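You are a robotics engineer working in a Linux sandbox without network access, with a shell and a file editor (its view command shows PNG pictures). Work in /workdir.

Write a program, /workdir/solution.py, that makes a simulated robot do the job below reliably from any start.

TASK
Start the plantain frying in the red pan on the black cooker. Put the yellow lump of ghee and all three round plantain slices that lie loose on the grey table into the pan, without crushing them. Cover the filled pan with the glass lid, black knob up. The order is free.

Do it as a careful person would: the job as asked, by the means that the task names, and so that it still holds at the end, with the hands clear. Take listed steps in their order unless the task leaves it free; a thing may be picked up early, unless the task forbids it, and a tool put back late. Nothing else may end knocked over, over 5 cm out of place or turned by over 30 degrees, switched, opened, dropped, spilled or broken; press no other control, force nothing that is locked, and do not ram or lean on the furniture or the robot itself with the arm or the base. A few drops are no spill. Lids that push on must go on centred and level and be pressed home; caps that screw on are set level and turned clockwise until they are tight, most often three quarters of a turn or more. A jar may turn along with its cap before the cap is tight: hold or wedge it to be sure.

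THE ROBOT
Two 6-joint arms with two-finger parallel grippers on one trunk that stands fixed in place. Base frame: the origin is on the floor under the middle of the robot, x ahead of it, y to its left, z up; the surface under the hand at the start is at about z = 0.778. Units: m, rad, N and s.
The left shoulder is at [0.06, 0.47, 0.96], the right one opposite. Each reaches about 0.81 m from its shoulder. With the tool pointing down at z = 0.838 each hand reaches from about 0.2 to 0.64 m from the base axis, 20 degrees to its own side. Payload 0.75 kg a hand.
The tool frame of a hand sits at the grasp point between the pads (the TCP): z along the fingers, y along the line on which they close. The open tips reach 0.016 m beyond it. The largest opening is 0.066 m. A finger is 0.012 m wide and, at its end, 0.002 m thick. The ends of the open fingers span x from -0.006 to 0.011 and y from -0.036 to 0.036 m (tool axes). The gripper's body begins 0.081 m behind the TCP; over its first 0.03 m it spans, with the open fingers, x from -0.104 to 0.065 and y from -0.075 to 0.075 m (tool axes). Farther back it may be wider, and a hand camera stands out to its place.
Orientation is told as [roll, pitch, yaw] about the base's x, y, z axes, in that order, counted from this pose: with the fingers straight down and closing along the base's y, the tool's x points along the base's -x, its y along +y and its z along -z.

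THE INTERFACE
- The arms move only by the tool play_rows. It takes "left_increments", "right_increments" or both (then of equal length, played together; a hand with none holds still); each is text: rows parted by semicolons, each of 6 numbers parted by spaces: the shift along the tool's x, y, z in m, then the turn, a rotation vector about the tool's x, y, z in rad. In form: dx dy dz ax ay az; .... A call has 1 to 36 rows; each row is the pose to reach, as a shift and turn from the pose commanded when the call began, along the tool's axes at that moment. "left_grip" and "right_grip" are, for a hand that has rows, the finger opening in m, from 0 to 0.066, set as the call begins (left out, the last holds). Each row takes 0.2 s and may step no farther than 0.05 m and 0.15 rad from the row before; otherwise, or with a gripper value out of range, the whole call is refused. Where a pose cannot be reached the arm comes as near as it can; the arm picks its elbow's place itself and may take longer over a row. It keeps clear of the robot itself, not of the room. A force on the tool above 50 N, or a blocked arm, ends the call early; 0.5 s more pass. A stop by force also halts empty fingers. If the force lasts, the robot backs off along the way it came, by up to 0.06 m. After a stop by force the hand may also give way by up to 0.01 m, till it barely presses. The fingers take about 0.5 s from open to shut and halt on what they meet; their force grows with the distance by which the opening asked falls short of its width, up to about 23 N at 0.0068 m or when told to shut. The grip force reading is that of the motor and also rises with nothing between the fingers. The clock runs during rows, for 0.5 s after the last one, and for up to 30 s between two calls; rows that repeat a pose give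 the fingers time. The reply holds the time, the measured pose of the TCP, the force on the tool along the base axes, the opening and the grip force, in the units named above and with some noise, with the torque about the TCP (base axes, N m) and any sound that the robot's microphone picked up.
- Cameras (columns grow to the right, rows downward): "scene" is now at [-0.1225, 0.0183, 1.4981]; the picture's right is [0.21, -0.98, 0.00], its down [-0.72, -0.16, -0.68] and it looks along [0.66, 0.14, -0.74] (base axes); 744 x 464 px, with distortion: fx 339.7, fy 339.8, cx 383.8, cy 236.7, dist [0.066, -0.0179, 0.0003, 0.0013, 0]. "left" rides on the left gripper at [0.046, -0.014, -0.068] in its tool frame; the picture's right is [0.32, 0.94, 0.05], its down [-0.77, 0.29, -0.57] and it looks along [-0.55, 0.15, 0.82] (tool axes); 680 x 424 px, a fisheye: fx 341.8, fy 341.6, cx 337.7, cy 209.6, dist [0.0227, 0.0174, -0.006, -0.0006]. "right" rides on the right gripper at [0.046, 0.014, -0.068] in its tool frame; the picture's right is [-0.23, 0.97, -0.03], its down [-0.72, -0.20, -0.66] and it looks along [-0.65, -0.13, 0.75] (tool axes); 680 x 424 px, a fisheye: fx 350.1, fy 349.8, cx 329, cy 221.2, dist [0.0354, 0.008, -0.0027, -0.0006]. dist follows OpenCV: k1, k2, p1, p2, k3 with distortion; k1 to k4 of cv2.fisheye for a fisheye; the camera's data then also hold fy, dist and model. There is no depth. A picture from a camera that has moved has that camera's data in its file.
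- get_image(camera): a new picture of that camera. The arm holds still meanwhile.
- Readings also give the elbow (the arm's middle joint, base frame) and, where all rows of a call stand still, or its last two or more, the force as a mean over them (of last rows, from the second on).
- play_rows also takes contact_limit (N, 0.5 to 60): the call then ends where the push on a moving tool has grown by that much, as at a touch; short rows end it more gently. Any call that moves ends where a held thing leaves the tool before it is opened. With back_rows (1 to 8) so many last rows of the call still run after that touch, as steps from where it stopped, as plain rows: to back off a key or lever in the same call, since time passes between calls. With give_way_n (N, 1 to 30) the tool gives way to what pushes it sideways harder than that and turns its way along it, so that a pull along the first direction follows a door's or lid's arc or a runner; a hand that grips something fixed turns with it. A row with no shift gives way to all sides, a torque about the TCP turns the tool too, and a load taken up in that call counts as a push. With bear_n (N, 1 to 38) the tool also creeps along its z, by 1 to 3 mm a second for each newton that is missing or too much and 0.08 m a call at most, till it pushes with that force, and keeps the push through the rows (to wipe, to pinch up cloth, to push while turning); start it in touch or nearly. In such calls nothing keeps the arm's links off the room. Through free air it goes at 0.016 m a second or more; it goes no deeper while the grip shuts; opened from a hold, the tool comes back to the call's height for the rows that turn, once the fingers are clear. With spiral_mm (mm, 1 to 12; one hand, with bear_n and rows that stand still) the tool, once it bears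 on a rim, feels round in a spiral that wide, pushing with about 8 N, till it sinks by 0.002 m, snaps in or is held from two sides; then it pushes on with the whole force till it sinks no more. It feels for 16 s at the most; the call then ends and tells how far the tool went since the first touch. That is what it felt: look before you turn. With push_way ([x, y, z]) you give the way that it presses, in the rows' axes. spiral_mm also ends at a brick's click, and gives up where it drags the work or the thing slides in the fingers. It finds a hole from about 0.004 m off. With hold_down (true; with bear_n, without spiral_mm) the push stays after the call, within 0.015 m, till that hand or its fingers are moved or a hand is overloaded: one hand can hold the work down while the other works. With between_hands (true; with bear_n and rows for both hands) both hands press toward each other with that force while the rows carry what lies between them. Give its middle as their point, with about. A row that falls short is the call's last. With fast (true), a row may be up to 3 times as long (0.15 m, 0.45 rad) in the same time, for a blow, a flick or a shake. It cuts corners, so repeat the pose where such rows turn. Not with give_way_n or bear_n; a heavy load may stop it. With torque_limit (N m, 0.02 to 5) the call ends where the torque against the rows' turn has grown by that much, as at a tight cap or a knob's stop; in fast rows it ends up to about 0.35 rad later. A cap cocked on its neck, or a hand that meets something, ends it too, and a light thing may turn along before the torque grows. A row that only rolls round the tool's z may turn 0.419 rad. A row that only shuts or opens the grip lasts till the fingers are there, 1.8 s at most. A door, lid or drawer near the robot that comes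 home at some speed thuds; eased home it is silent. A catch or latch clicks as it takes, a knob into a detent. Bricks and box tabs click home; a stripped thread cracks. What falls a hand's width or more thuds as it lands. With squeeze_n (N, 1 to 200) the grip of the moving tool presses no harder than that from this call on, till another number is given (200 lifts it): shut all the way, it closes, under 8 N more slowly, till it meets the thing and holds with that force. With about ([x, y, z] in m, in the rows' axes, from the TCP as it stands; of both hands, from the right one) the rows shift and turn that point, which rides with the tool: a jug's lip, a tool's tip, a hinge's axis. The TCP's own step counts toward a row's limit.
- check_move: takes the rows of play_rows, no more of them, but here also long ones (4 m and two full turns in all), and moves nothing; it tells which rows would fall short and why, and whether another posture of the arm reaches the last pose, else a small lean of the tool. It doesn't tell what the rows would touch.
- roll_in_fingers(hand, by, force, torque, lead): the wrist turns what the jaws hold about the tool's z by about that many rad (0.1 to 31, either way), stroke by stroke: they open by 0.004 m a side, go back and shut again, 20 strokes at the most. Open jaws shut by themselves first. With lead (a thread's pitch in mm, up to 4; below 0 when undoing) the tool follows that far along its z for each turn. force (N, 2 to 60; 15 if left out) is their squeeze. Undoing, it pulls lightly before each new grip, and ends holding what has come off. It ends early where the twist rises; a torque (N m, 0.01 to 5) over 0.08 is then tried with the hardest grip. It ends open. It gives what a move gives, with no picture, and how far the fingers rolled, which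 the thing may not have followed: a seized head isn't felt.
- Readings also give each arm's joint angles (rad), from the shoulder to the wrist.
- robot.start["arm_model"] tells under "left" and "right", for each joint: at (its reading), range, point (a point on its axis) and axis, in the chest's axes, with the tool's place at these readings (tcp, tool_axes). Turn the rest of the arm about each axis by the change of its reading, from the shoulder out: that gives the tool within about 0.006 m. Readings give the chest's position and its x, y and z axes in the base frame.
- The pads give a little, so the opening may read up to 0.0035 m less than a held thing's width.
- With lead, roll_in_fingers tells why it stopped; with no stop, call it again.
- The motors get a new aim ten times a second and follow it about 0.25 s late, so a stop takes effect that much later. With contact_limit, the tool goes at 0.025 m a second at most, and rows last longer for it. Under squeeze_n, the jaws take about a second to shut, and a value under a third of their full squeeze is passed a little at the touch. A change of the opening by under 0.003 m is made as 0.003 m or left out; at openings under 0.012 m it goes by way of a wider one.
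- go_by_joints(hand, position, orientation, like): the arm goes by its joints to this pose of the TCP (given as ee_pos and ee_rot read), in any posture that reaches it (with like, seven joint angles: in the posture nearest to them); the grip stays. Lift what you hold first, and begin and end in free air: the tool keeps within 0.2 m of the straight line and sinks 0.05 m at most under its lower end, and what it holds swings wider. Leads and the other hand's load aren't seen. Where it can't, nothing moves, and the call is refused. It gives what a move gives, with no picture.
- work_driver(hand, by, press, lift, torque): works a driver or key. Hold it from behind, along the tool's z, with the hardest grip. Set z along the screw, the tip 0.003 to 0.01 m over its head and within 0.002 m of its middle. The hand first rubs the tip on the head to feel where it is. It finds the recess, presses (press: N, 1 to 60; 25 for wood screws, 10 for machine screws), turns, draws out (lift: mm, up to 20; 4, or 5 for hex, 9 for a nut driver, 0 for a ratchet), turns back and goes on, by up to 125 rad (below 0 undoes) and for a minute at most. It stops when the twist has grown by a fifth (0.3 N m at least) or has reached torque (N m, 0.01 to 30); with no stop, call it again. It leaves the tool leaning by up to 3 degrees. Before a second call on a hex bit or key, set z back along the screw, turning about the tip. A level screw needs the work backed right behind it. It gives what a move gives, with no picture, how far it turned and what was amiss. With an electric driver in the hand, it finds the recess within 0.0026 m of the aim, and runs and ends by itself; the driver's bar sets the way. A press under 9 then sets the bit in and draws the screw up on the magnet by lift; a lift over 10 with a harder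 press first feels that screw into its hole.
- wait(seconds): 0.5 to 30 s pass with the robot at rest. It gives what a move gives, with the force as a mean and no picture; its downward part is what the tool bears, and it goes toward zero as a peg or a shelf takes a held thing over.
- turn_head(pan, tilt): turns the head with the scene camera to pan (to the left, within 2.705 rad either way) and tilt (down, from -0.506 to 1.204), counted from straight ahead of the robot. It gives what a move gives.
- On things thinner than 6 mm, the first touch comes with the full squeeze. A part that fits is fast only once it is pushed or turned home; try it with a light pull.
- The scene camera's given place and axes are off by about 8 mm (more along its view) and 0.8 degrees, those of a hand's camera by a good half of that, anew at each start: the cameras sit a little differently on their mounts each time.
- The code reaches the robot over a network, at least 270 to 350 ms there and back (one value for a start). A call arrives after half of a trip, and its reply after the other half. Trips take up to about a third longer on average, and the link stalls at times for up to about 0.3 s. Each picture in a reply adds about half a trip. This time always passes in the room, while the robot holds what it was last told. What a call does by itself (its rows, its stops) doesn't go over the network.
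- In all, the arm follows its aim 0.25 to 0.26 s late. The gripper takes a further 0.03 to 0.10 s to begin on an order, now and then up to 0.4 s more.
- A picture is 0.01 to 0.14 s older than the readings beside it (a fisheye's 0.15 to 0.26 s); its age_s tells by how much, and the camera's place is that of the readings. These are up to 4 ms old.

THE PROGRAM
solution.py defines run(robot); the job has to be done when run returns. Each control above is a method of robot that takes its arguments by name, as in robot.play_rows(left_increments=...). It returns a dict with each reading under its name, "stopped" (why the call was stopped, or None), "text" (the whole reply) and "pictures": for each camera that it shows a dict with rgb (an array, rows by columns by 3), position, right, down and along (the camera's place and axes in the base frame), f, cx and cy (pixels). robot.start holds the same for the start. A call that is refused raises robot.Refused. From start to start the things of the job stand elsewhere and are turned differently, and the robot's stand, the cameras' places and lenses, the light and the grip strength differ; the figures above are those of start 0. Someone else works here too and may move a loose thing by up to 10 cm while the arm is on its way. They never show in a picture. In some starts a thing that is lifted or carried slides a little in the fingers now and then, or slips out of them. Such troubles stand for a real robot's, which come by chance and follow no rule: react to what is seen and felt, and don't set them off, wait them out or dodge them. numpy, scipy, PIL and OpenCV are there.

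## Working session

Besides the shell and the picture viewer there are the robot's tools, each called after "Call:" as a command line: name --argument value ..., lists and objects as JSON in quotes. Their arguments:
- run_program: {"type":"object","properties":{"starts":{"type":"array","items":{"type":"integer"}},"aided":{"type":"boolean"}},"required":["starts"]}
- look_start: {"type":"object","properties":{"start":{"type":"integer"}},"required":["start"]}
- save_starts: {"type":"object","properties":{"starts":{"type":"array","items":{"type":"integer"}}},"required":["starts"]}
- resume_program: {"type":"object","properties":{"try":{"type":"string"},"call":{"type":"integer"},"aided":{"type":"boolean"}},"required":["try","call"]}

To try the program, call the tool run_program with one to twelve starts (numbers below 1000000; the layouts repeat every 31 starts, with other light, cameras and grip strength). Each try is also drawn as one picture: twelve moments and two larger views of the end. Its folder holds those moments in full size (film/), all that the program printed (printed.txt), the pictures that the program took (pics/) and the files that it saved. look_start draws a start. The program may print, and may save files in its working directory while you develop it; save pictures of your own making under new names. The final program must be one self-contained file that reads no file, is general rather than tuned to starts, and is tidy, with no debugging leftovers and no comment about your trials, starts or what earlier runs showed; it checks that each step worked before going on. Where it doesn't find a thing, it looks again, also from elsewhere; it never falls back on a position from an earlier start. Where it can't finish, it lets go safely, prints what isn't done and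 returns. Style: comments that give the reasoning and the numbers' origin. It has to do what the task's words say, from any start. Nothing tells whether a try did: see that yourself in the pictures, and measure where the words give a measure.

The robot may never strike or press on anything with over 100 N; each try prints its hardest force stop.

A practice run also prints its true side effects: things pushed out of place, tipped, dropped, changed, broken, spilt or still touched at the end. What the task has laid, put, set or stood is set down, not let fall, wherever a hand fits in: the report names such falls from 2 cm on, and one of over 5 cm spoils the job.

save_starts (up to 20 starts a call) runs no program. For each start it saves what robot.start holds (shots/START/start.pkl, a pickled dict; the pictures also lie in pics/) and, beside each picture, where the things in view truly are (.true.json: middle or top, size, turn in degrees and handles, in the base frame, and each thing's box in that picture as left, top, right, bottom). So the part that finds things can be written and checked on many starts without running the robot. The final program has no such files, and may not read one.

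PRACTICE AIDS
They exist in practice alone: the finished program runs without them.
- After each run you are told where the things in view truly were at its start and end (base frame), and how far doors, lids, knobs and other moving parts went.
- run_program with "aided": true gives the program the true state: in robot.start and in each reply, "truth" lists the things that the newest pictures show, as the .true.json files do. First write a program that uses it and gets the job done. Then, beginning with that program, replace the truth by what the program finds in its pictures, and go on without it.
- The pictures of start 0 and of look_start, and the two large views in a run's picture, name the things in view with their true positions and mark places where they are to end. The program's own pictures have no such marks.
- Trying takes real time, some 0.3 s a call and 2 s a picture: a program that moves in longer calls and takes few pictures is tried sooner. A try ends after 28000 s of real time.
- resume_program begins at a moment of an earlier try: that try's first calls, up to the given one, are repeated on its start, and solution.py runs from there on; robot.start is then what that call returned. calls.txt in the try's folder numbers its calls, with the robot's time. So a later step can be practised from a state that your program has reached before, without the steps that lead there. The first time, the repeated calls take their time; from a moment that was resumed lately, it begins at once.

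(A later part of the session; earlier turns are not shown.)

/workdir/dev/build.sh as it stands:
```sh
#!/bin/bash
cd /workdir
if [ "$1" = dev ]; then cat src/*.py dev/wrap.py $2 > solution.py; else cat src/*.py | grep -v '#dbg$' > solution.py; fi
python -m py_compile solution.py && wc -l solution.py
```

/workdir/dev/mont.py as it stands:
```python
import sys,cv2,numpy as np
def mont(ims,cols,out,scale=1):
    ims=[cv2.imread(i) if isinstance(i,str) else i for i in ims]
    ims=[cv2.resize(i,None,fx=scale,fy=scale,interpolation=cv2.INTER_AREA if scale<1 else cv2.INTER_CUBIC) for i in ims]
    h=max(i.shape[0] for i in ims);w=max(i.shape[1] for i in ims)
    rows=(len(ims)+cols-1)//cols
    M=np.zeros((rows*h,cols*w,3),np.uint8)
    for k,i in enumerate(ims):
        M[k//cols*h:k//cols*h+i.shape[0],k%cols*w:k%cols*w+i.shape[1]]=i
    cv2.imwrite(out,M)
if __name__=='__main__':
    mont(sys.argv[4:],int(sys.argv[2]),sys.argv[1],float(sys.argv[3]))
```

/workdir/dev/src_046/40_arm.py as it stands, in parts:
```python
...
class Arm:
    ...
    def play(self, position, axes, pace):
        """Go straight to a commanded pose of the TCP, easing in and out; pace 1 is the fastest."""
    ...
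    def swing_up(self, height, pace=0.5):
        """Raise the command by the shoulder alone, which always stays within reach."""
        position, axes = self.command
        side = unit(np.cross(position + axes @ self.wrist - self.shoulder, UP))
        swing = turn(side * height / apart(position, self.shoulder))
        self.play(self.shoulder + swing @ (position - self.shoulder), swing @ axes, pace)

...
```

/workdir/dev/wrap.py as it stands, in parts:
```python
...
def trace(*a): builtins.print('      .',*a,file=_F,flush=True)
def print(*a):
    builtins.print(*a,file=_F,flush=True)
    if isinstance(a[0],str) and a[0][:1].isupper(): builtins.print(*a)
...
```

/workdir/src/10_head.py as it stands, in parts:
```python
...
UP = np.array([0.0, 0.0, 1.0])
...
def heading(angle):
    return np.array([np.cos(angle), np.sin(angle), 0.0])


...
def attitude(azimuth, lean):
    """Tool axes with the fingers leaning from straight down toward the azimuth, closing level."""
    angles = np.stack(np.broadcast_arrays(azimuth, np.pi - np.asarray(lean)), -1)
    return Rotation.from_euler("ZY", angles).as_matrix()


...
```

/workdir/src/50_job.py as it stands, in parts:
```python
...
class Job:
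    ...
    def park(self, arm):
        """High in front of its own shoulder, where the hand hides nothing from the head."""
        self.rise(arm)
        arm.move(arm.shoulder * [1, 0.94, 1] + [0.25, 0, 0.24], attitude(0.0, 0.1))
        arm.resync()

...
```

```bash
cd /workdir && ls runs/051_start911000/pics runs/052_start201576/pics runs/052_start201576/film | grep png | tr '\n' ' '; python - <<'E'
import cv2,sys,glob
sys.path.insert(0,'dev')
from mont import mont
ims=[]
for d in ('051_start911000','052_start201576'):
    im=cv2.imread(sorted(glob.glob('runs/%s/pics/*scene.png'%d))[-1]); ims.append(cv2.resize(im[130:250,350:542],(680,424),interpolation=cv2.INTER_CUBIC))
    ims.append(cv2.imread(sorted(glob.glob('runs/%s/pics/*right.png'%d))[-1]))
ims=[(255*(i/255.)**.7).astype('uint8') for i in ims]
mont(ims,2,'dev/m1.png',1.0)
E
```

```text
167_scene.png 168_right.png 00_0s.png 01_22s.png 02_39s.png 03_59s.png 04_77s.png 05_94s.png 06_116s.png 07_137s.png 08_161s.png 09_190s.png 10_224s.png 11_247s.png 192_scene.png 193_right.png 
```

View /workdir/dev/m1.png

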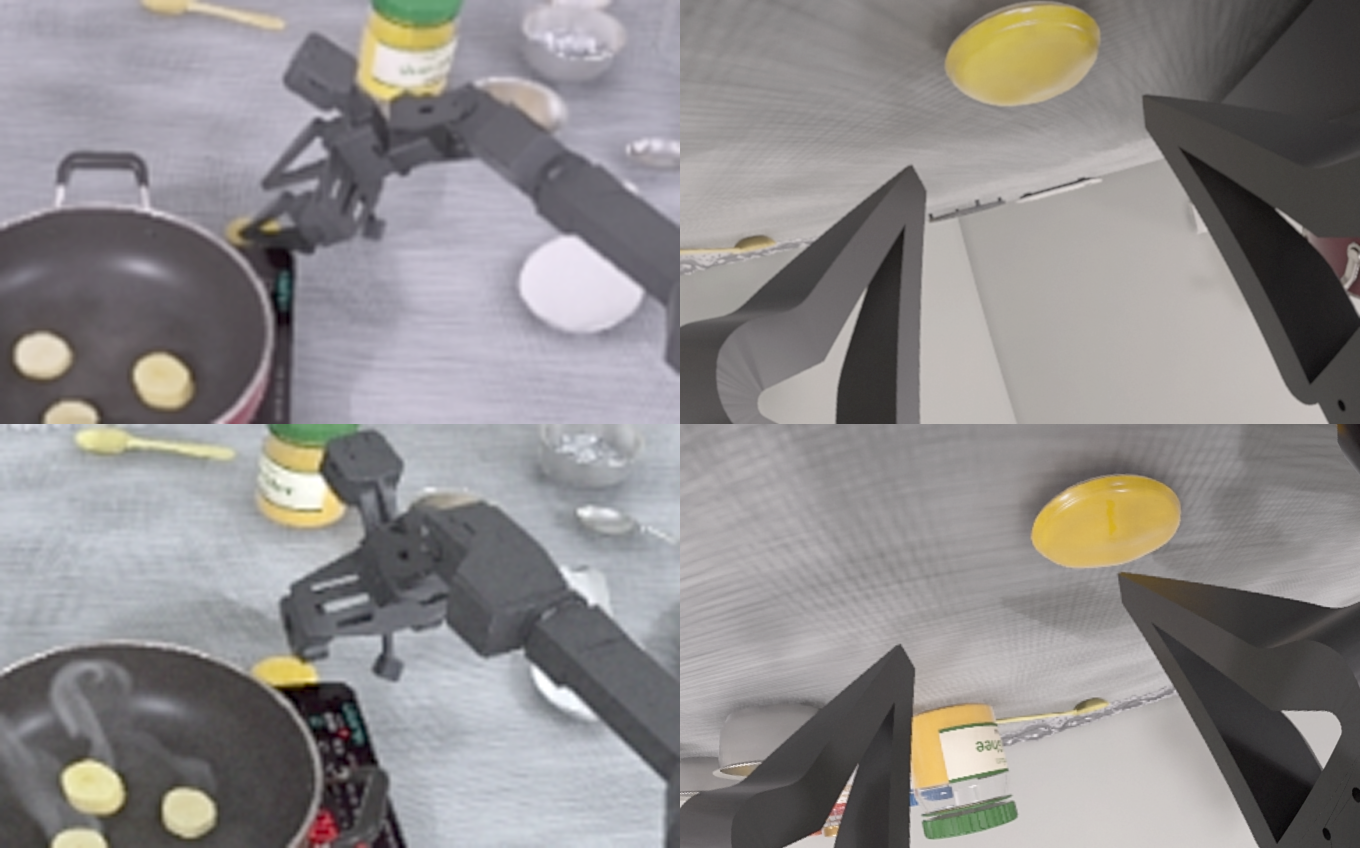

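```bash
cd /workdir && grep -B5 -A2 -m1 ", 1.215, " runs/021_start76/trace.txt | cut -c1-180;  grep -B5 -A2 -m1 ", 1.213, 0.0" runs/027_start18/trace.txt | cut -c1-180; python - <<'E'
import pickle
for r in ('050_start201576','050_start911000','021_start76','027_start65'):
    L=pickle.load(open('runs/%s/log.pkl'%r,'rb'));print(r,L[0][2]['arm_model']['right']['range'][1])
    if r.endswith('576'):
        for i in (157,158,159): print(L[i][1],L[i][2]['text'][:900],'\n')
E
cat > dev/exp5.py <<'E'
def _run(robot):
    job=Job(robot);arm=job.right
    job.park(arm)
    # free air over the table's right half, hand nearly level
    az=0.1;axes=attitude(az,1.25)
    def pose(rise,bend):
        wrist=arm.shoulder+arm.upper*(np.cos(rise)*heading(az)+np.sin(rise)*UP)+arm.fore*(np.cos(rise-bend)*heading(az)+np.sin(rise-bend)*UP)
        return wrist-axes@arm.wrist
    arm.play(pose(arm.least_rise+.15,.3),axes,1.0)
    for r in (.09,.05,.03,.02,.01,.005,0,-.005,-.01,-.02):
        arm.play(pose(arm.least_rise+r,.3),axes,.5);print('Cmd %.3f'%(1.2217-r),job.reading['right_joint angles'],'b %.1f'%arm.bearing,job.reading['right_ee_pos'])
    arm.play(pose(arm.least_rise+.15,.3),axes,.5)
E
dev/build.sh dev dev/exp5.py
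```

```text
      . 239.7 r 1 cmd [ 0.7278 -0.1865  0.8006] err [ 2.  -1.3 10.4] [ 0.1 -0.6  0. ] b 2.9 w 0.0657 0.1 q [0.262, 1.201, 0.0, 0.677, 0.988, 0.641, -1.292] None
      . 240.7 r 1 cmd [ 0.7257 -0.1862  0.7971] err [ 3.2 -2.2 10.3] [ 0.4 -0.9 -0.2] b 3.2 w 0.0657 0.0 q [0.262, 1.204, 0.0, 0.677, 0.977, 0.641, -1.274] None
      . 241.7 r 1 cmd [ 0.7257 -0.1862  0.7941] err [ 2.4 -1.9 10.8] [ 0.2 -0.6 -0.3] b 3.9 w 0.0657 0.1 q [0.262, 1.208, 0.0, 0.679, 0.977, 0.641, -1.274] None
  drawn from [ 0.0005 -0.0005 -0.0002] b 3.9
  [pic 37 call 165 right]
      . 245.7 r 14 cmd [ 0.7483 -0.2409  0.7939] err [ 1.   3.  11.6] [ 0.2 -0.7  0.3] b 3.1 w 0.0657 0.1 q [0.187, 1.215, 0.0, 0.67, 1.0, 0.634, -1.306] None
  drawn [ 0.022  -0.0503  0.0009] b 3.1
  [pic 38 call 167 right]
  width 0.0432 ghee True
      . 199.4 r 6 cmd [ 0.6858 -0.214   0.8399] err [ 0.1 -1.9  6.9] [-0.1 -0.2  0.1] b 2.9 w 0.066 0.1 q [0.183, 1.121, 0.0, 0.658, 0.888, 1.063, -1.379] None
      . 200.7 r 2 cmd [ 0.6856 -0.2122  0.8117] err [ 2.8 -1.1 10.9] [-0.1 -1.   0.1] b 2.4 w 0.066 0.1 q [0.187, 1.169, 0.0, 0.649, 0.913, 1.025, -1.433] None
      . 201.7 r 1 cmd [ 0.6828 -0.2129  0.7981] err [ 2.4 -0.7  6.9] [ 0.1 -0.8  0.1] b 2.8 w 0.066 0.2 q [0.187, 1.197, 0.0, 0.648, 0.918, 1.023, -1.438] None
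      . 202.8 r 1 cmd [ 0.6831 -0.2134  0.7951] err [ 2.4 -0.1  6.5] [ 0.1 -0.5  0.1] b 2.7 w 0.066 0.0 q [0.187, 1.206, 0.0, 0.641, 0.918, 1.023, -1.436] None
      . 203.9 r 1 cmd [ 0.6831 -0.2134  0.7921] err [2.4 0.  7.8] [ 0.1 -0.6  0.2] b 2.5 w 0.066 0.0 q [0.187, 1.213, 0.0, 0.635, 0.92, 1.023, -1.44] None
      . 204.9 r 1 cmd [ 0.6831 -0.2134  0.789 ] err [ 2.8  0.2 10.5] [ 0.6 -0.7  0. ] b 4.0 w 0.066 0.1 q [0.187, 1.213, 0.0, 0.642, 0.934, 1.016, -1.452] None
      . 206.0 r 1 cmd [ 0.6831 -0.2134  0.786 ] err [ 2.8  0.2 13.5] [ 0.7 -0.6  0. ] b 4.8 w 0.066 0.1 q [0.185, 1.213, 0.0, 0.642, 0.937, 1.016, -1.454] None
050_start201576 [-1.81514, 1.22173]
{'right_increments': '0.00741 -0.00013 0.01065 0.00019 0.00239 0.00018;0.01481 -0.00026 0.02129 0.00038 0.00478 0.00036'} clock: 243.1
left_ee_pos: [0.3138, 0.4417, 1.2106]
left_ee_rot: [0.002, -0.077, -0.002]
left_force: [-2.4, 0.4, -4.4]
left_ft_torque: [-0.08, -0.26, -0.03]
left_gripper_width: 0.066
left_grasp_force: 0.1
left_joint angles: [0.119, -0.271, 0.0, 1.339, -0.01, 1.998, 0.112]
left_elbow: [0.0379, 0.473, 1.265]
right_ee_pos: [0.7213, -0.1914, 0.8284]
right_ee_rot: [-0.002, -0.637, 0.382]
right_force: [-32.9, -13.6, 1.8]
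right_ft_torque: [0.24, -0.3, 0.0]
right_gripper_width: 0.066
right_grasp_force: 0.0
right_joint angles: [0.403, 1.185, 0.0, 0.482, -0.019, 0.84, 0.03]
right_elbow: [0.3361, -0.352, 1.0179]
right joints allow a turn about the tool's z of: [2.967, -2.967]
chest position: [-0.0, 0.0001, 0.9601]
chest axes: [[1.0, 0.0, 0.0], [0.0, 1.0, 0.0], [0.0, 0.0, 1.0]]
head pan, tilt: [0.0, 0.801] 

{'right_increments': '0.00634 0.00002 0.00753 0.00008 0.00587 -0.00008'} clock: 244.1
left_ee_pos: [0.3138, 0.4417, 1.2106]
left_ee_rot: [0.002, -0.077, -0.002]
left_force: [-2.0, 0.7, -4.4]
left_ft_torque: [-0.08, -0.27, -0.03]
left_gripper_width: 0.066
left_grasp_force: 0.0
left_joint angles: [0.119, -0.271, 0.0, 1.339, -0.01, 1.998, 0.112]
left_elbow: [0.0379, 0.473, 1.265]
right_ee_pos: [0.7236, -0.1904, 0.8292]
right_ee_rot: [-0.001, -0.651, 0.382]
right_force: [-5.0, -1.3, 6.5]
right_ft_torque: [0.01, 0.21, 0.01]
right_gripper_width: 0.066
right_grasp_force: 0.1
right_joint angles: [0.403, 1.19, 0.0, 0.476, -0.021, 0.827, 0.03]
right_elbow: [0.3369, -0.352, 1.016]
right joints allow a turn about the tool's z of: [2.967, -2.967]
chest position: [-0.0, 0.0001, 0.9601]
chest axes: [[1.0, 0.0, 0.0], [0.0, 1.0, 0.0], [0.0, 0.0, 1.0]]
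head pan, tilt: [0.0, 0.801] 

{'right_increments': '0.00859 0.00001 0.00641 0.00025 0.02046 -0.00033'} clock: 245.3
left_ee_pos: [0.3138, 0.4417, 1.2106]
left_ee_rot: [0.002, -0.077, -0.002]
left_force: [-2.6, 1.1, -4.6]
left_ft_torque: [-0.09, -0.32, 0.01]
left_gripper_width: 0.066
left_grasp_force: 0.1
left_joint angles: [0.119, -0.271, 0.0, 1.339, -0.01, 1.998, 0.112]
left_elbow: [0.0379, 0.473, 1.265]
right_ee_pos: [0.7228, -0.1911, 0.828]
right_ee_rot: [-0.005, -0.644, 0.384]
right_force: [-38.0, -16.0, 8.5]
right_ft_torque: [0.0, -0.2, -0.01]
right_gripper_width: 0.066
right_grasp_force: 0.0
right_joint angles: [0.403, 1.189, 0.0, 0.48, -0.023, 0.831, 0.03]
right_elbow: [0.3361, -0.3521, 1.0171]
right joints allow a turn about the tool's z of: [2.967, -2.967]
chest position: [-0.0, 0.0001, 0.9601]
chest axes: [[1.0, 0.0, 0.0], [0.0, 1.0, 0.0], [0.0, 0.0, 1.0]]
head pan, tilt: [0.0, 0.801] 

050_start911000 [-1.81514, 1.22173]
021_start76 [-1.81514, 1.22173]
027_start65 [-1.81514, 1.22173]
1832 solution.py
```

Call:
run_program --starts '[201576,911000,76]' --aided true

```text
start 201576: the program ran to its end; ended at 23 s after 14 calls; force stops 0; side effects: none; picture: runs/053_start201576/film.png
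truly, at the start (base frame, m): ghee lump middle [0.713, -0.159, 0.789]; red kadai pan middle [0.49, -0.024, 0.886], turned -107.0 degrees; plantain slice middle [0.72, -0.239, 0.785]; plantain slice middle [0.703, -0.311, 0.787]; plantain slice middle [0.773, -0.193, 0.786]; glass pan lid middle [0.488, 0.45, 0.811], turned -54.0 degrees; lock key middle [0.39, -0.182, 0.839], slid to -0.0 (shut 0.0, open 0.001); timer key middle [0.415, -0.18, 0.839], slid to -0.0 (shut 0.0, open 0.001); down key middle [0.437, -0.178, 0.839], slid to -0.0 (shut 0.0, open 0.001); induction cooker middle [0.477, -0.019, 0.81], turned 5.0 degrees
truly, at the end (base frame, m): ghee lump middle [0.713, -0.159, 0.789]; red kadai pan middle [0.49, -0.024, 0.886], turned -107.0 degrees; plantain slice middle [0.72, -0.239, 0.785]; plantain slice middle [0.703, -0.311, 0.787]; plantain slice middle [0.773, -0.193, 0.786]; glass pan lid middle [0.488, 0.45, 0.811], turned -54.0 degrees; cashew middle [0.885, -0.346, 0.788], turned -82.0 degrees; cashew bowl middle [0.888, -0.324, 0.801], turned -99.0 degrees; cashew middle [0.868, -0.321, 0.788], turned -167.0 degrees; cashew middle [0.887, -0.33, 0.788], turned -69.0 degrees; cashew middle [0.885, -0.315, 0.789], turned 109.0 degrees; spoon rest middle [0.755, -0.41, 0.795], turned 171.0 degrees; cashew middle [0.907, -0.327, 0.788], turned 13.0 degrees; cashew middle [0.89, -0.303, 0.788], turned 102.0 degrees; spoon middle [0.892, -0.523, 0.789], turned 60.0 degrees; lid middle [0.965, -0.201, 0.876], turned -159.0 degrees
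truly, parts that move: lock key slides from 0 (shut) to 1 (open) mm: -0 at the start, -0 to -0 on the way, -0 at the end; timer key slides from 0 (shut) to 1 (open) mm: -0 at the start, -0 to -0 on the way, -0 at the end; down key slides from 0 (shut) to 1 (open) mm: -0 at the start, -0 to -0 on the way, -0 at the end
Cmd 1.132 [0.101, 1.129, 0.0, 0.52, 0.017, 0.264, -0.017] b 3.0 [0.8398, -0.3906, 0.944]
Cmd 1.172 [0.101, 1.176, 0.0, 0.517, 0.021, 0.232, -0.021] b 3.2 [0.8411, -0.3906, 0.9144]
Cmd 1.192 [0.101, 1.189, 0.0, 0.515, 0.023, 0.208, -0.023] b 4.2 [0.8422, -0.3902, 0.9102]
Cmd 1.202 [0.099, 1.19, 0.0, 0.513, 0.026, 0.197, -0.028] b 5.1 [0.8429, -0.39, 0.912]
Cmd 1.212 [0.099, 1.192, 0.0, 0.52, 0.024, 0.183, -0.026] b 5.6 [0.8431, -0.3905, 0.9103]
Cmd 1.217 [0.099, 1.19, 0.0, 0.522, 0.031, 0.182, -0.033] b 7.2 [0.843, -0.3903, 0.9102]
Cmd 1.222 [0.099, 1.19, 0.0, 0.524, 0.031, 0.175, -0.033] b 7.6 [0.8433, -0.3899, 0.9113]
Cmd 1.227 [0.101, 1.194, 0.0, 0.532, 0.038, 0.166, -0.04] b -0.5 [0.8426, -0.3898, 0.9053]
Cmd 1.232 [0.101, 1.194, 0.0, 0.532, 0.038, 0.162, -0.038] b 0.6 [0.8427, -0.3899, 0.9057]
Cmd 1.242 [0.101, 1.194, 0.0, 0.532, 0.038, 0.154, -0.04] b 1.8 [0.8436, -0.3899, 0.9078]

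start 911000: the program ran to its end; ended at 15 s after 7 calls; force stops 1, the hardest at 50 N; side effects: none; picture: runs/053_start911000/film.png
truly, at the start (base frame, m): ghee lump middle [0.671, -0.109, 0.784]; red kadai pan middle [0.456, 0.024, 0.881], turned -179.0 degrees; plantain slice middle [0.662, -0.189, 0.78]; plantain slice middle [0.632, -0.257, 0.782]; plantain slice middle [0.723, -0.154, 0.781]; glass pan lid middle [0.51, 0.547, 0.806], turned 55.0 degrees; lock key middle [0.35, -0.069, 0.835], slid to -0.0 (shut 0.0, open 0.001); timer key middle [0.374, -0.072, 0.835], slid to -0.0 (shut 0.0, open 0.001); down key middle [0.397, -0.075, 0.835], slid to -0.0 (shut 0.0, open 0.001); induction cooker middle [0.467, 0.074, 0.805], turned -6.0 degrees
truly, at the end (base frame, m): ghee lump middle [0.671, -0.109, 0.784]; red kadai pan middle [0.456, 0.024, 0.881], turned -179.0 degrees; plantain slice middle [0.662, -0.189, 0.78]; plantain slice middle [0.632, -0.257, 0.782]; plantain slice middle [0.723, -0.154, 0.781]; glass pan lid middle [0.51, 0.547, 0.806], turned 55.0 degrees; cashew bowl middle [0.81, -0.352, 0.796], turned -98.0 degrees; cashew middle [0.83, -0.355, 0.783], turned 14.0 degrees; lid middle [0.908, -0.269, 0.875], turned -58.0 degrees; coconut bowl middle [0.935, -0.436, 0.796], turned -57.0 degrees; ghee jar middle [0.908, -0.269, 0.827], turned -58.0 degrees; spoon middle [0.769, -0.548, 0.785], turned 88.0 degrees; tumbler middle [0.937, -0.559, 0.821], turned -66.0 degrees; lid middle [1.035, -0.3, 0.844], turned -133.0 degrees; lid middle [1.056, -0.477, 0.868], turned -73.0 degrees; sugar jar middle [1.035, -0.3, 0.812], turned -133.0 degrees
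truly, parts that move: lock key slides from 0 (shut) to 1 (open) mm: -0 at the start, -0 to -0 on the way, -0 at the end; timer key slides from 0 (shut) to 1 (open) mm: -0 at the start, -0 to -0 on the way, -0 at the end; down key slides from 0 (shut) to 1 (open) mm: -0 at the start, -0 to -0 on the way, -0 at the end
Cmd 1.132 [0.101, 1.131, 0.0, 0.518, 0.007, 0.264, -0.007] b 2.8 [0.8401, -0.3901, 0.9443]
Cmd 1.172 [0.101, 1.178, 0.0, 0.515, 0.009, 0.23, -0.01] b 2.9 [0.8412, -0.3906, 0.9144]
Cmd 1.192 [0.101, 1.182, 0.0, 0.513, 0.007, 0.202, -0.007] b 4.9 [0.8429, -0.39, 0.9173]
Crash Traceback (most recent call last):
  File "solution.py", line 1818, in run
    try: _run(_Robot(robot))
         ~~~~^^^^^^^^^^^^^^^
  File "solution.py", line 1831, in _run
    arm.play(pose(arm.least_rise+r,.3),axes,.5);print('Cmd %.3f'%(1.2217-r),job.reading['right_joint angles'],'b %.1f'%arm.bearing,job.reading['right_ee_pos'])
    ~~~~~~~~^^^^^^^^^^^^^^^^^^^^^^^^^^^^^^^^^^^
  File "solution.py", line 733, in play
    self.call(ease[:, None] * whole)
    ~~~~~~~~~^^^^^^^^^^^^^^^^^^^^^^^
  File "solution.py", line 718, in call
    raise kind(f"the {self.hand} arm halted: {reason}")
<run_path>.Bump: the right arm halted: stopped in row 1 (right hand): the force on the tool passed its limit at 50 N (the readings are from after the stop); the commanded pose is now the measured one

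start 76: the program ran to its end; ended at 14 s after 7 calls; force stops 1, the hardest at 50 N; side effects: none; picture: runs/053_start76/film.png
truly, at the start (base frame, m): ghee lump middle [0.713, -0.159, 0.789]; red kadai pan middle [0.49, -0.024, 0.886], turned -107.0 degrees; plantain slice middle [0.72, -0.239, 0.785]; plantain slice middle [0.703, -0.311, 0.787]; plantain slice middle [0.773, -0.193, 0.786]; glass pan lid middle [0.488, 0.45, 0.811], turned -54.0 degrees; lock key middle [0.39, -0.182, 0.839], slid to -0.0 (shut 0.0, open 0.001); timer key middle [0.415, -0.18, 0.839], slid to -0.0 (shut 0.0, open 0.001); down key middle [0.437, -0.178, 0.839], slid to -0.0 (shut 0.0, open 0.001); induction cooker middle [0.477, -0.019, 0.81], turned 5.0 degrees
truly, at the end (base frame, m): ghee lump middle [0.713, -0.159, 0.789]; red kadai pan middle [0.49, -0.024, 0.886], turned -107.0 degrees; plantain slice middle [0.72, -0.239, 0.785]; plantain slice middle [0.703, -0.311, 0.787]; plantain slice middle [0.773, -0.193, 0.786]; glass pan lid middle [0.488, 0.45, 0.811], turned -54.0 degrees; cashew bowl middle [0.888, -0.324, 0.801], turned -99.0 degrees; cashew middle [0.887, -0.33, 0.788], turned -69.0 degrees; cashew middle [0.885, -0.315, 0.789], turned 109.0 degrees; cashew middle [0.907, -0.327, 0.788], turned 13.0 degrees; cashew middle [0.89, -0.303, 0.788], turned 102.0 degrees; spoon rest middle [0.755, -0.41, 0.795], turned 171.0 degrees; spoon middle [0.892, -0.523, 0.789], turned 60.0 degrees; coconut bowl middle [1.024, -0.478, 0.801], turned -95.0 degrees; lid middle [0.965, -0.201, 0.876], turned -159.0 degrees; ghee jar middle [0.965, -0.201, 0.83], turned -159.0 degrees
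truly, parts that move: lock key slides from 0 (shut) to 1 (open) mm: -0 at the start, -0 to -0 on the way, -0 at the end; timer key slides from 0 (shut) to 1 (open) mm: -0 at the start, -0 to -0 on the way, -0 at the end; down key slides from 0 (shut) to 1 (open) mm: -0 at the start, -0 to -0 on the way, -0 at the end
Cmd 1.132 [0.101, 1.14, 0.0, 0.508, 0.003, 0.278, 0.0] b 3.0 [0.84, -0.3908, 0.9396]
Cmd 1.172 [0.101, 1.173, 0.0, 0.51, 0.002, 0.227, 0.002] b 3.1 [0.842, -0.3909, 0.9212]
Cmd 1.192 [0.101, 1.189, 0.0, 0.513, 0.0, 0.211, 0.003] b 4.1 [0.8422, -0.391, 0.9099]
Crash Traceback (most recent call last):
  File "solution.py", line 1818, in run
    try: _run(_Robot(robot))
         ~~~~^^^^^^^^^^^^^^^
  File "solution.py", line 1831, in _run
    arm.play(pose(arm.least_rise+r,.3),axes,.5);print('Cmd %.3f'%(1.2217-r),job.reading['right_joint angles'],'b %.1f'%arm.bearing,job.reading['right_ee_pos'])
    ~~~~~~~~^^^^^^^^^^^^^^^^^^^^^^^^^^^^^^^^^^^
  File "solution.py", line 733, in play
    self.call(ease[:, None] * whole)
    ~~~~~~~~~^^^^^^^^^^^^^^^^^^^^^^^
  File "solution.py", line 718, in call
    raise kind(f"the {self.hand} arm halted: {reason}")
<run_path>.Bump: the right arm halted: stopped in row 1 (right hand): the force on the tool passed its limit at 50 N (the readings are from after the stop); the commanded pose is now the measured one
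```

```bash
cd /workdir; cat > dev/exp5.py <<'E'
def _run(robot):
    job=Job(robot);arm=job.right
    job.park(arm)
    def pose(rise,bend):
        wrist=arm.shoulder+arm.upper*(np.cos(rise)*heading(az)+np.sin(rise)*UP)+arm.fore*(np.cos(rise-bend)*heading(az)+np.sin(rise-bend)*UP)
        return wrist-axes@arm.wrist
    for az,bend,lean,swing in ((.1,.3,1.1,0),(.1,.38,1.1,0),(.1,.46,1.1,0),(.1,.54,1.1,0),(.1,.46,1.1,.8),(.1,.3,.9,0),(.1,.3,.9,.8)):
        axes=attitude(az+swing,lean)
        try:
            arm.play(pose(arm.least_rise+.2,bend),axes,1.0)
            for r in (.07,.012,.003):
                arm.play(pose(arm.least_rise+r,bend),axes,.5);print('Cmd %.3f'%(1.2217-r),bend,lean,swing,job.reading['right_joint angles'],'b %.1f'%arm.bearing,job.reading['right_ee_pos'][2],job.reading['right_force'])
        except Trouble as t: print('Stop',job.reading['right_joint angles'])
        with contextlib.suppress(Trouble): arm.swing_up(.12)
E
dev/build.sh dev dev/exp5.py
```

```text
1834 solution.py
```

Call:
run_program --starts '[76,18]' --aided true

```text
start 76: the program ran to its end; ended at 69 s after 36 calls; force stops 1, the hardest at 50 N; side effects: none; picture: runs/054_start76/film.png
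truly, at the start (base frame, m): ghee lump middle [0.713, -0.159, 0.789]; red kadai pan middle [0.49, -0.024, 0.886], turned -107.0 degrees; plantain slice middle [0.72, -0.239, 0.785]; plantain slice middle [0.703, -0.311, 0.787]; plantain slice middle [0.773, -0.193, 0.786]; glass pan lid middle [0.488, 0.45, 0.811], turned -54.0 degrees; lock key middle [0.39, -0.182, 0.839], slid to -0.0 (shut 0.0, open 0.001); timer key middle [0.415, -0.18, 0.839], slid to -0.0 (shut 0.0, open 0.001); down key middle [0.437, -0.178, 0.839], slid to -0.0 (shut 0.0, open 0.001); induction cooker middle [0.477, -0.019, 0.81], turned 5.0 degrees
truly, at the end (base frame, m): ghee lump middle [0.713, -0.159, 0.789]; red kadai pan middle [0.49, -0.024, 0.886], turned -107.0 degrees; plantain slice middle [0.72, -0.239, 0.785]; plantain slice middle [0.703, -0.311, 0.787]; plantain slice middle [0.773, -0.193, 0.786]; glass pan lid middle [0.488, 0.45, 0.811], turned -54.0 degrees; spoon rest middle [0.755, -0.41, 0.795], turned 171.0 degrees; cashew bowl middle [0.888, -0.324, 0.801], turned -99.0 degrees; cashew middle [0.885, -0.315, 0.789], turned 109.0 degrees; cashew middle [0.89, -0.303, 0.788], turned 102.0 degrees; cashew middle [0.887, -0.33, 0.788], turned -69.0 degrees; cashew middle [0.885, -0.346, 0.788], turned -82.0 degrees; cashew middle [0.907, -0.327, 0.788], turned 13.0 degrees; lid middle [0.965, -0.201, 0.876], turned -159.0 degrees; ghee jar middle [0.965, -0.201, 0.83], turned -159.0 degrees; spoon middle [0.892, -0.523, 0.789], turned 60.0 degrees
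truly, parts that move: lock key slides from 0 (shut) to 1 (open) mm: -0 at the start, -0 to -0 on the way, -0 at the end; timer key slides from 0 (shut) to 1 (open) mm: -0 at the start, -0 to -0 on the way, -0 at the end; down key slides from 0 (shut) to 1 (open) mm: -0 at the start, -0 to -0 on the way, -0 at the end
Cmd 1.152 0.3 1.1 0 [0.101, 1.162, 0.0, 0.504, 0.002, 0.405, -0.002] b 3.2 0.8995 [-33.1, -3.8, 3.3]
Stop [0.101, 1.187, 0.0, 0.51, 0.002, 0.346, -0.002]
Cmd 1.152 0.38 1.1 0 [0.101, 1.127, 0.0, 0.592, 0.002, 0.316, -0.003] b 3.5 0.9005 [-30.6, -1.6, 4.4]
Cmd 1.210 0.38 1.1 0 [0.101, 1.185, 0.0, 0.586, 0.003, 0.258, -0.005] b 3.3 0.8697 [-7.1, 0.4, 5.5]
Cmd 1.219 0.38 1.1 0 [0.101, 1.192, 0.0, 0.586, 0.002, 0.25, -0.003] b 2.6 0.8651 [-4.2, -0.2, 4.5]
Cmd 1.152 0.46 1.1 0 [0.099, 1.134, 0.0, 0.66, -0.017, 0.241, 0.012] b 3.1 0.8763 [-19.1, -1.8, 5.1]
Cmd 1.210 0.46 1.1 0 [0.099, 1.19, 0.0, 0.663, -0.028, 0.183, 0.023] b 3.5 0.8429 [-23.6, -4.6, 7.0]
Cmd 1.219 0.46 1.1 0 [0.099, 1.201, 0.0, 0.661, -0.026, 0.176, 0.021] b 3.0 0.837 [-25.7, -2.4, 6.5]
Cmd 1.152 0.54 1.1 0 [0.099, 1.134, 0.0, 0.742, 0.028, 0.161, -0.028] b 2.7 0.8524 [-30.5, -2.8, 5.6]
Cmd 1.210 0.54 1.1 0 [0.099, 1.196, 0.0, 0.738, 0.049, 0.105, -0.047] b 3.7 0.8183 [-30.4, 0.5, 9.1]
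Cmd 1.219 0.54 1.1 0 [0.099, 1.204, 0.0, 0.737, 0.049, 0.098, -0.047] b 3.2 0.8139 [-29.3, -0.1, 8.3]
Cmd 1.152 0.46 1.1 0.8 [0.098, 1.129, 0.0, 0.668, 1.136, 0.784, -1.436] b 3.4 0.8772 [-22.6, -2.9, 5.5]
Cmd 1.210 0.46 1.1 0.8 [0.098, 1.192, 0.0, 0.663, 1.187, 0.761, -1.506] b 3.7 0.842 [-25.9, -3.1, 7.5]
Cmd 1.219 0.46 1.1 0.8 [0.098, 1.201, 0.0, 0.661, 1.196, 0.757, -1.518] b 3.8 0.837 [-27.5, -3.6, 8.1]
Cmd 1.152 0.3 0.9 0 [0.096, 1.131, 0.0, 0.511, 0.002, 0.595, -0.007] b 2.8 0.8892 [-34.0, -3.8, 1.7]
Cmd 1.210 0.3 0.9 0 [0.096, 1.187, 0.0, 0.501, 0.002, 0.545, -0.007] b 4.1 0.8598 [-37.7, -3.6, 5.4]
Cmd 1.219 0.3 0.9 0 [0.096, 1.189, 0.0, 0.508, 0.002, 0.527, -0.007] b 4.6 0.8581 [-16.2, -2.7, 7.2]
Cmd 1.152 0.3 0.9 0.8 [0.098, 1.115, 0.0, 0.529, 0.777, 0.927, -1.107] b 2.9 0.8938 [7.4, 0.1, 5.6]
Cmd 1.210 0.3 0.9 0.8 [0.098, 1.176, 0.0, 0.531, 0.805, 0.89, -1.154] b 3.1 0.8558 [-24.3, -3.7, 4.4]
Cmd 1.219 0.3 0.9 0.8 [0.098, 1.192, 0.0, 0.522, 0.812, 0.885, -1.162] b 3.0 0.8501 [-20.5, -2.3, 4.6]

start 18: the program ran to its end; ended at 71 s after 37 calls; force stops 0; side effects: none; picture: runs/054_start18/film.png
truly, at the start (base frame, m): ghee lump middle [0.682, -0.206, 0.79]; red kadai pan middle [0.507, -0.007, 0.887], turned 74.0 degrees; plantain slice middle [0.679, -0.286, 0.786]; plantain slice middle [0.653, -0.356, 0.788]; plantain slice middle [0.737, -0.247, 0.787]; glass pan lid middle [0.518, 0.372, 0.812], turned 174.0 degrees; lock key middle [0.359, -0.187, 0.84], slid to -0.0 (shut 0.0, open 0.001); timer key middle [0.384, -0.188, 0.84], slid to -0.0 (shut 0.0, open 0.001); down key middle [0.407, -0.189, 0.84], slid to -0.0 (shut 0.0, open 0.001); induction cooker middle [0.467, -0.036, 0.811], turned -3.0 degrees
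truly, at the end (base frame, m): ghee lump middle [0.682, -0.206, 0.79]; red kadai pan middle [0.507, -0.007, 0.887], turned 74.0 degrees; plantain slice middle [0.679, -0.286, 0.786]; plantain slice middle [0.653, -0.356, 0.788]; plantain slice middle [0.737, -0.247, 0.787]; glass pan lid middle [0.518, 0.372, 0.812], turned 174.0 degrees; lid middle [0.919, -0.289, 0.875], turned -68.0 degrees; ghee jar middle [0.919, -0.289, 0.83], turned -68.0 degrees; spoon rest middle [0.67, -0.446, 0.794], turned -169.0 degrees; cashew bowl middle [0.91, -0.419, 0.802], turned -90.0 degrees; cashew middle [0.93, -0.418, 0.789], turned 22.0 degrees; lid middle [1.069, -0.398, 0.85], turned -121.0 degrees; yellow spoon middle [1.032, -0.16, 0.788], turned 78.0 degrees; sugar jar middle [1.069, -0.398, 0.818], turned -121.0 degrees; coconut bowl middle [0.979, -0.541, 0.802], turned -95.0 degrees; down key middle [0.407, -0.189, 0.84], slid to -0.0 (shut 0.0, open 0.001)
truly, parts that move: lock key slides from 0 (shut) to 1 (open) mm: -0 at the start, -0 to -0 on the way, -0 at the end; timer key slides from 0 (shut) to 1 (open) mm: -0 at the start, -0 to -0 on the way, -0 at the end; down key slides from 0 (shut) to 1 (open) mm: -0 at the start, -0 to -0 on the way, -0 at the end
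Cmd 1.152 0.3 1.1 0 [0.101, 1.155, 0.0, 0.52, 0.0, 0.398, 0.002] b 2.9 0.8992 [-31.6, -3.3, 2.9]
Cmd 1.210 0.3 1.1 0 [0.101, 1.22, 0.0, 0.508, 0.0, 0.349, 0.0] b 3.2 0.864 [-32.2, -3.5, 5.3]
Cmd 1.219 0.3 1.1 0 [0.101, 1.229, 0.0, 0.506, 0.0, 0.34, 0.0] b 3.0 0.8594 [-30.1, -3.8, 5.3]
Cmd 1.152 0.38 1.1 0 [0.101, 1.159, 0.0, 0.588, -0.003, 0.323, 0.003] b 3.0 0.8763 [-23.6, -2.8, 4.6]
Cmd 1.210 0.38 1.1 0 [0.101, 1.222, 0.0, 0.585, -0.003, 0.269, 0.002] b 3.0 0.8402 [-31.0, -3.8, 6.3]
Cmd 1.219 0.38 1.1 0 [0.101, 1.225, 0.0, 0.586, -0.005, 0.253, 0.002] b 2.3 0.8398 [-4.2, -1.1, 4.1]
Cmd 1.152 0.46 1.1 0 [0.101, 1.159, 0.0, 0.667, 0.009, 0.243, -0.009] b 2.6 0.854 [-21.7, -1.1, 4.8]
Cmd 1.210 0.46 1.1 0 [0.101, 1.218, 0.0, 0.665, 0.01, 0.185, -0.009] b 2.8 0.8192 [-19.4, -1.6, 6.3]
Cmd 1.219 0.46 1.1 0 [0.101, 1.229, 0.0, 0.665, 0.009, 0.178, -0.009] b 2.8 0.8135 [-23.5, -2.2, 6.9]
Cmd 1.152 0.54 1.1 0 [0.101, 1.159, 0.0, 0.754, -0.024, 0.159, 0.024] b 2.9 0.8288 [-25.6, -4.0, 6.6]
Cmd 1.210 0.54 1.1 0 [0.101, 1.213, 0.0, 0.752, -0.04, 0.099, 0.04] b 3.6 0.7994 [-23.3, -4.6, 8.9]
Cmd 1.219 0.54 1.1 0 [0.101, 1.215, 0.0, 0.752, -0.047, 0.089, 0.047] b 5.4 0.8 [-18.7, -4.7, 11.6]
Cmd 1.152 0.46 1.1 0.8 [0.098, 1.162, 0.0, 0.665, 1.131, 0.789, -1.428] b 3.3 0.8544 [-27.4, -2.7, 6.2]
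Cmd 1.210 0.46 1.1 0.8 [0.098, 1.216, 0.0, 0.667, 1.19, 0.763, -1.51] b 3.5 0.8225 [-13.4, -2.5, 7.0]
Cmd 1.219 0.46 1.1 0.8 [0.098, 1.229, 0.0, 0.667, 1.199, 0.759, -1.52] b 3.2 0.8159 [-18.5, -3.2, 7.0]
Cmd 1.152 0.3 0.9 0 [0.099, 1.155, 0.0, 0.524, 0.009, 0.59, -0.01] b 2.8 0.8656 [-30.3, -3.2, 2.9]
Cmd 1.210 0.3 0.9 0 [0.099, 1.218, 0.0, 0.513, 0.009, 0.539, -0.01] b 2.5 0.8307 [-31.0, -3.0, 4.2]
Cmd 1.219 0.3 0.9 0 [0.099, 1.22, 0.0, 0.517, 0.009, 0.52, -0.01] b 3.5 0.8307 [-2.7, -0.3, 5.9]
Cmd 1.152 0.3 0.9 0.8 [0.098, 1.164, 0.0, 0.501, 0.757, 0.951, -1.084] b 3.7 0.8673 [-29.5, -3.8, 4.4]
Cmd 1.210 0.3 0.9 0.8 [0.098, 1.22, 0.0, 0.503, 0.791, 0.906, -1.138] b 3.0 0.8344 [-16.5, -2.6, 4.9]
Cmd 1.219 0.3 0.9 0.8 [0.098, 1.232, 0.0, 0.501, 0.794, 0.902, -1.143] b 3.5 0.8275 [-26.2, -2.1, 6.0]
```

```bash
cd /workdir; grep -B14 -A1 "fingers missed" runs/050_start201576/trace.txt | cut -c1-190; ls runs/050_start201576/pics | grep png | tail -14 | tr '\n' ' '; echo; python - <<'E'
import glob,re
for f in sorted(sum([glob.glob('runs/%s_*/trace.txt'%r) for r in ('017','019','021','022','027','029','049','050')],[])):
    t=open(f).read()
    for m in re.finditer(r'width (\S+) ghee True((?:(?!width \S+ ghee).)*)',t,re.S):
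        b=m.group(2)
        e=re.search(r'eased \[(.*?)\] b (\S+)',b);g=re.findall(r'gripped \[(.*?)\] opening (\S+)',b);h=re.findall(r'holds: share (\S+)',b)
        if e and g: print(f.split('/')[1],'w',m.group(1),'eased z',e.group(1).split()[-1],'grip z',[x[0].split()[-1] for x in g],g[-1][1],h,'MISS'*('missed' in b or 'slipped' in b))
E
```

```text
      . 334.9 r 1 cmd [ 0.7503 -0.2262  0.8052] err [-2.3 -2.5 -3.5] [-0.3  0.6 -0.2] b 5.3 w 0.0657 0.0 q [0.431, 1.175, 0.0, 0.721, -0.761, 0.515, 1.002] None
  touch at [-0.0003 -0.0001  0.0002] b 5.3
      . 336.3 r 2 cmd [ 0.7539 -0.2246  0.8251] err [ -5.3  -3.3 -23.1] [-0.7  1.9 -0.2] b 0.6 w 0.066 0.0 q [0.431, 1.176, 0.0, 0.716, -0.752, 0.515, 0.995] None
  eased [0.0004 0.0009 0.0005] b 0.6
  [pic 49 call 214 right]
  holds: share 1.00 opening 0.0660
      . 340.5 r 1 cmd [ 0.7539 -0.2246  0.8251] err [ -3.5  -2.3 -17.9] [-0.4  1.5 -0.4] b -0.5 w 0.0342 0.0 q [0.431, 1.176, 0.0, 0.705, -0.749, 0.517, 0.995] stopped in row 1 (right hand):
  gripped [0.0023 0.002  0.0057] opening 0.0342 b -0.5
  [pic 50 call 216 right]
      . 342.9 r 6 cmd [ 0.7555 -0.2245  0.8372] err [ -4.2  -2.  -25.1] [-1.   2.1 -0.1] b -6.0 w 0.0342 0.1 q [0.431, 1.171, 0.0, 0.696, -0.737, 0.527, 0.979] None
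      . 345.1 r 6 cmd [ 0.7595 -0.2227  0.8672] err [ -3.   -1.9 -25.2] [-0.9  1.9 -0.1] b -5.5 w 0.0342 0.1 q [0.431, 1.131, 0.0, 0.7, -0.747, 0.522, 0.995] None
  [pic 51 call 219 right]
  holds: share 0.18 opening 0.0342
      . 346.8 r 1 cmd [ 0.7595 -0.2227  0.8672] err [ -2.9  -1.4 -24. ] [-0.7  1.8  0. ] b -4.3 w 0.066 0.2 q [0.431, 1.127, 0.0, 0.702, -0.745, 0.518, 0.991] None
Looking again: the fingers missed a piece of food.
      . 347.8 r 1 cmd [ 0.7595 -0.2227  0.8672] err [ -2.9  -1.4 -23.9] [-0.7  1.8  0. ] b -4.6 w 0.066 0.1 q [0.431, 1.127, 0.0, 0.702, -0.745, 0.518, 0.991] None
217_right.png 220_right.png 225_right.png 228_scene.png 231_right.png 234_right.png 239_right.png 248_right.png 250_right.png 254_right.png 260_right.png 263_scene.png 266_right.png 269_right.png 
017_start10 w 0.0421 eased z 0.0002 grip z ['0.0009'] 0.0338 ['1.00', '1.00', '1.00'] 
017_start11 w 0.0426 eased z 0.0008 grip z ['0.0004', '0.0005', '0.002', '0.0023'] 0.036 ['1.00', '0.06'] MISS
017_start11 w 0.0410 eased z 0.0006 grip z ['0.0004', '0.0005', '0.0005', '0.0009'] 0.0508 ['1.00', '1.00', '1.00'] 
017_start12 w 0.0432 eased z 0.0018 grip z ['0.0005', '0.0026', '0.0051'] 0.0355 ['1.00', '1.00', '1.00'] 
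017_start17 w 0.0428 eased z 0.0013 grip z ['0.0013', '0.0013', '0.0015', '0.0015'] 0.0338 ['1.00', '1.00', '0.98'] 
017_start34 w 0.0430 eased z 0.0004 grip z ['0.0001', '0.0001'] 0.0389 ['1.00', '1.00', '1.00'] 
017_start54 w 0.0434 eased z 0.0004 grip z ['0.0002', '0.0002', '0.0004', '0.0003'] 0.0363 ['1.00', '1.00', '1.00'] 
017_start59 w 0.0435 eased z -0.0001 grip z ['-0.0001', '0.0014', '0.0014'] 0.0344 ['0.98'] 
017_start59 w 0.0396 eased z 0. grip z ['0.0001'] 0.0326 ['1.00'] 
017_start59 w 0.0369 eased z -0.0001 grip z ['-0.0001', '-0.0002', '0.0023', '0.0039'] 0.0326 ['1.00', '0.78', '0.73'] 
017_start9 w 0.0422 eased z 0.0025 grip z ['0.0027'] 0.0336 ['1.00', '1.00', '1.00'] 
019_start10 w 0.0420 eased z 0.003 grip z ['0.0078'] 0.0021 ['1.00', '0.69', '0.69'] 
019_start12 w 0.0429 eased z 0.0003 grip z ['0.0006'] 0.0119 ['1.00', '0.91', '0.92'] 
019_start14 w 0.0467 eased z 0.0025 grip z ['0.0031'] 0.0382 ['1.00', '0.33'] MISS
019_start16 w 0.0497 eased z 0.0004 grip z ['0.0005', '0.0005'] 0.0407 ['1.00', '0.92', '0.88'] 
019_start47 w 0.0519 eased z 0.0011 grip z ['0.0011'] 0.0425 ['1.00', '0.22'] MISS
019_start47 w 0.0484 eased z 0.0025 grip z ['0.0015'] 0.0394 ['1.00', '0.86', '0.96'] 
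021_start76 w 0.0526 eased z 0.0028 grip z ['0.003'] 0.037 ['1.00', '0.88', '1.00'] 
022_start24 w 0.0424 eased z 0.0021 grip z ['0.0021'] 0.0335 ['1.00', '1.00', '1.00'] 
022_start78 w 0.0530 eased z 0.001 grip z ['0.0004'] 0.0394 ['1.00', '1.00', '1.00'] 
027_start107 w 0.0319 eased z 0.0004 grip z ['0.', '0.0004', '0.0003'] 0.0228 ['0.96', '0.82', '0.76'] 
027_start18 w 0.0432 eased z 0.0002 grip z ['0.0002', '0.0001', '0.0004', '0.0004'] 0.0336 ['1.00', '1.00', '1.00'] 
027_start25 w 0.0426 eased z 0.0006 grip z ['0.0007'] 0.033 ['1.00', '1.00', '1.00'] 
027_start26 w 0.0413 eased z 0.0004 grip z ['0.0004', '0.0031', '0.0012'] 0.032 ['1.00', '0.86', '1.00'] 
027_start27 w 0.0417 eased z 0.0013 grip z ['0.0014'] 0.0336 ['1.00', '1.00', '1.00'] 
027_start29 w 0.0413 eased z 0.0002 grip z ['-0.0001'] 0.0331 ['1.00', '1.00', '1.00'] 
027_start30 w 0.0423 eased z 0.0021 grip z ['0.0004'] 0.0333 ['1.00', '0.96', '0.96'] 
027_start65 w 0.0428 eased z 0.0037 grip z ['0.0009'] 0.0352 ['1.00', '0.86', '0.96'] 
027_start90 w 0.0444 eased z 0.0007 grip z ['0.0006'] 0.0334 ['0.98', '0.98', '1.00'] 
029_start12 w 0.0427 eased z 0.0003 grip z ['0.0003', '0.0005'] 0.0398 ['1.00', '0.24'] MISS
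029_start12 w 0.0411 eased z 0.0004 grip z ['0.0004', '0.0004', '0.0004', '0.0017'] 0.0328 ['1.00', '1.00', '1.00'] 
029_start26 w 0.0425 eased z 0.0005 grip z ['0.0003', '0.0003', '0.0002'] 0.0371 ['1.00', '1.00', '1.00'] 
029_start4 w 0.0418 eased z 0.0016 grip z ['0.0014'] 0.0335 ['1.00', '1.00', '1.00'] 
029_start7 w 0.0427 eased z 0.0002 grip z ['0.0011'] 0.0336 ['1.00', '1.00', '1.00'] 
029_start78 w 0.0485 eased z 0.0004 grip z ['0.0004'] 0.0374 ['1.00', '1.00', '1.00'] 
029_start9 w 0.0423 eased z 0. grip z ['0.0002', '0.0001'] 0.0398 ['1.00', '1.00', '1.00'] 
049_start119099 w 0.0492 eased z 0.0006 grip z ['0.0016'] 0.0343 ['1.00', '1.00', '1.00'] 
050_start201576 w 0.0486 eased z 0.0005 grip z ['0.0057'] 0.0342 ['1.00', '0.18'] MISS
050_start391806 w 0.0483 eased z 0.0005 grip z ['0.0002', '0.0001'] 0.0367 ['1.00', '0.98', '0.98'] 
050_start447005 w 0.0556 eased z 0.001 grip z ['0.0037'] 0.0377 ['1.00', '0.88', '0.92'] 
050_start564398 w 0.0424 eased z 0.0071 grip z ['0.0096'] 0.0319 ['1.00', '1.00', '1.00'] 
050_start866414 w 0.0425 eased z 0.0007 grip z ['0.0016'] 0.0313 ['1.00', '1.00', '1.00'] 
050_start911000 w 0.0427 eased z 0.001 grip z ['0.0009'] 0.0374 ['1.00', '1.00', '1.00'] 
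```

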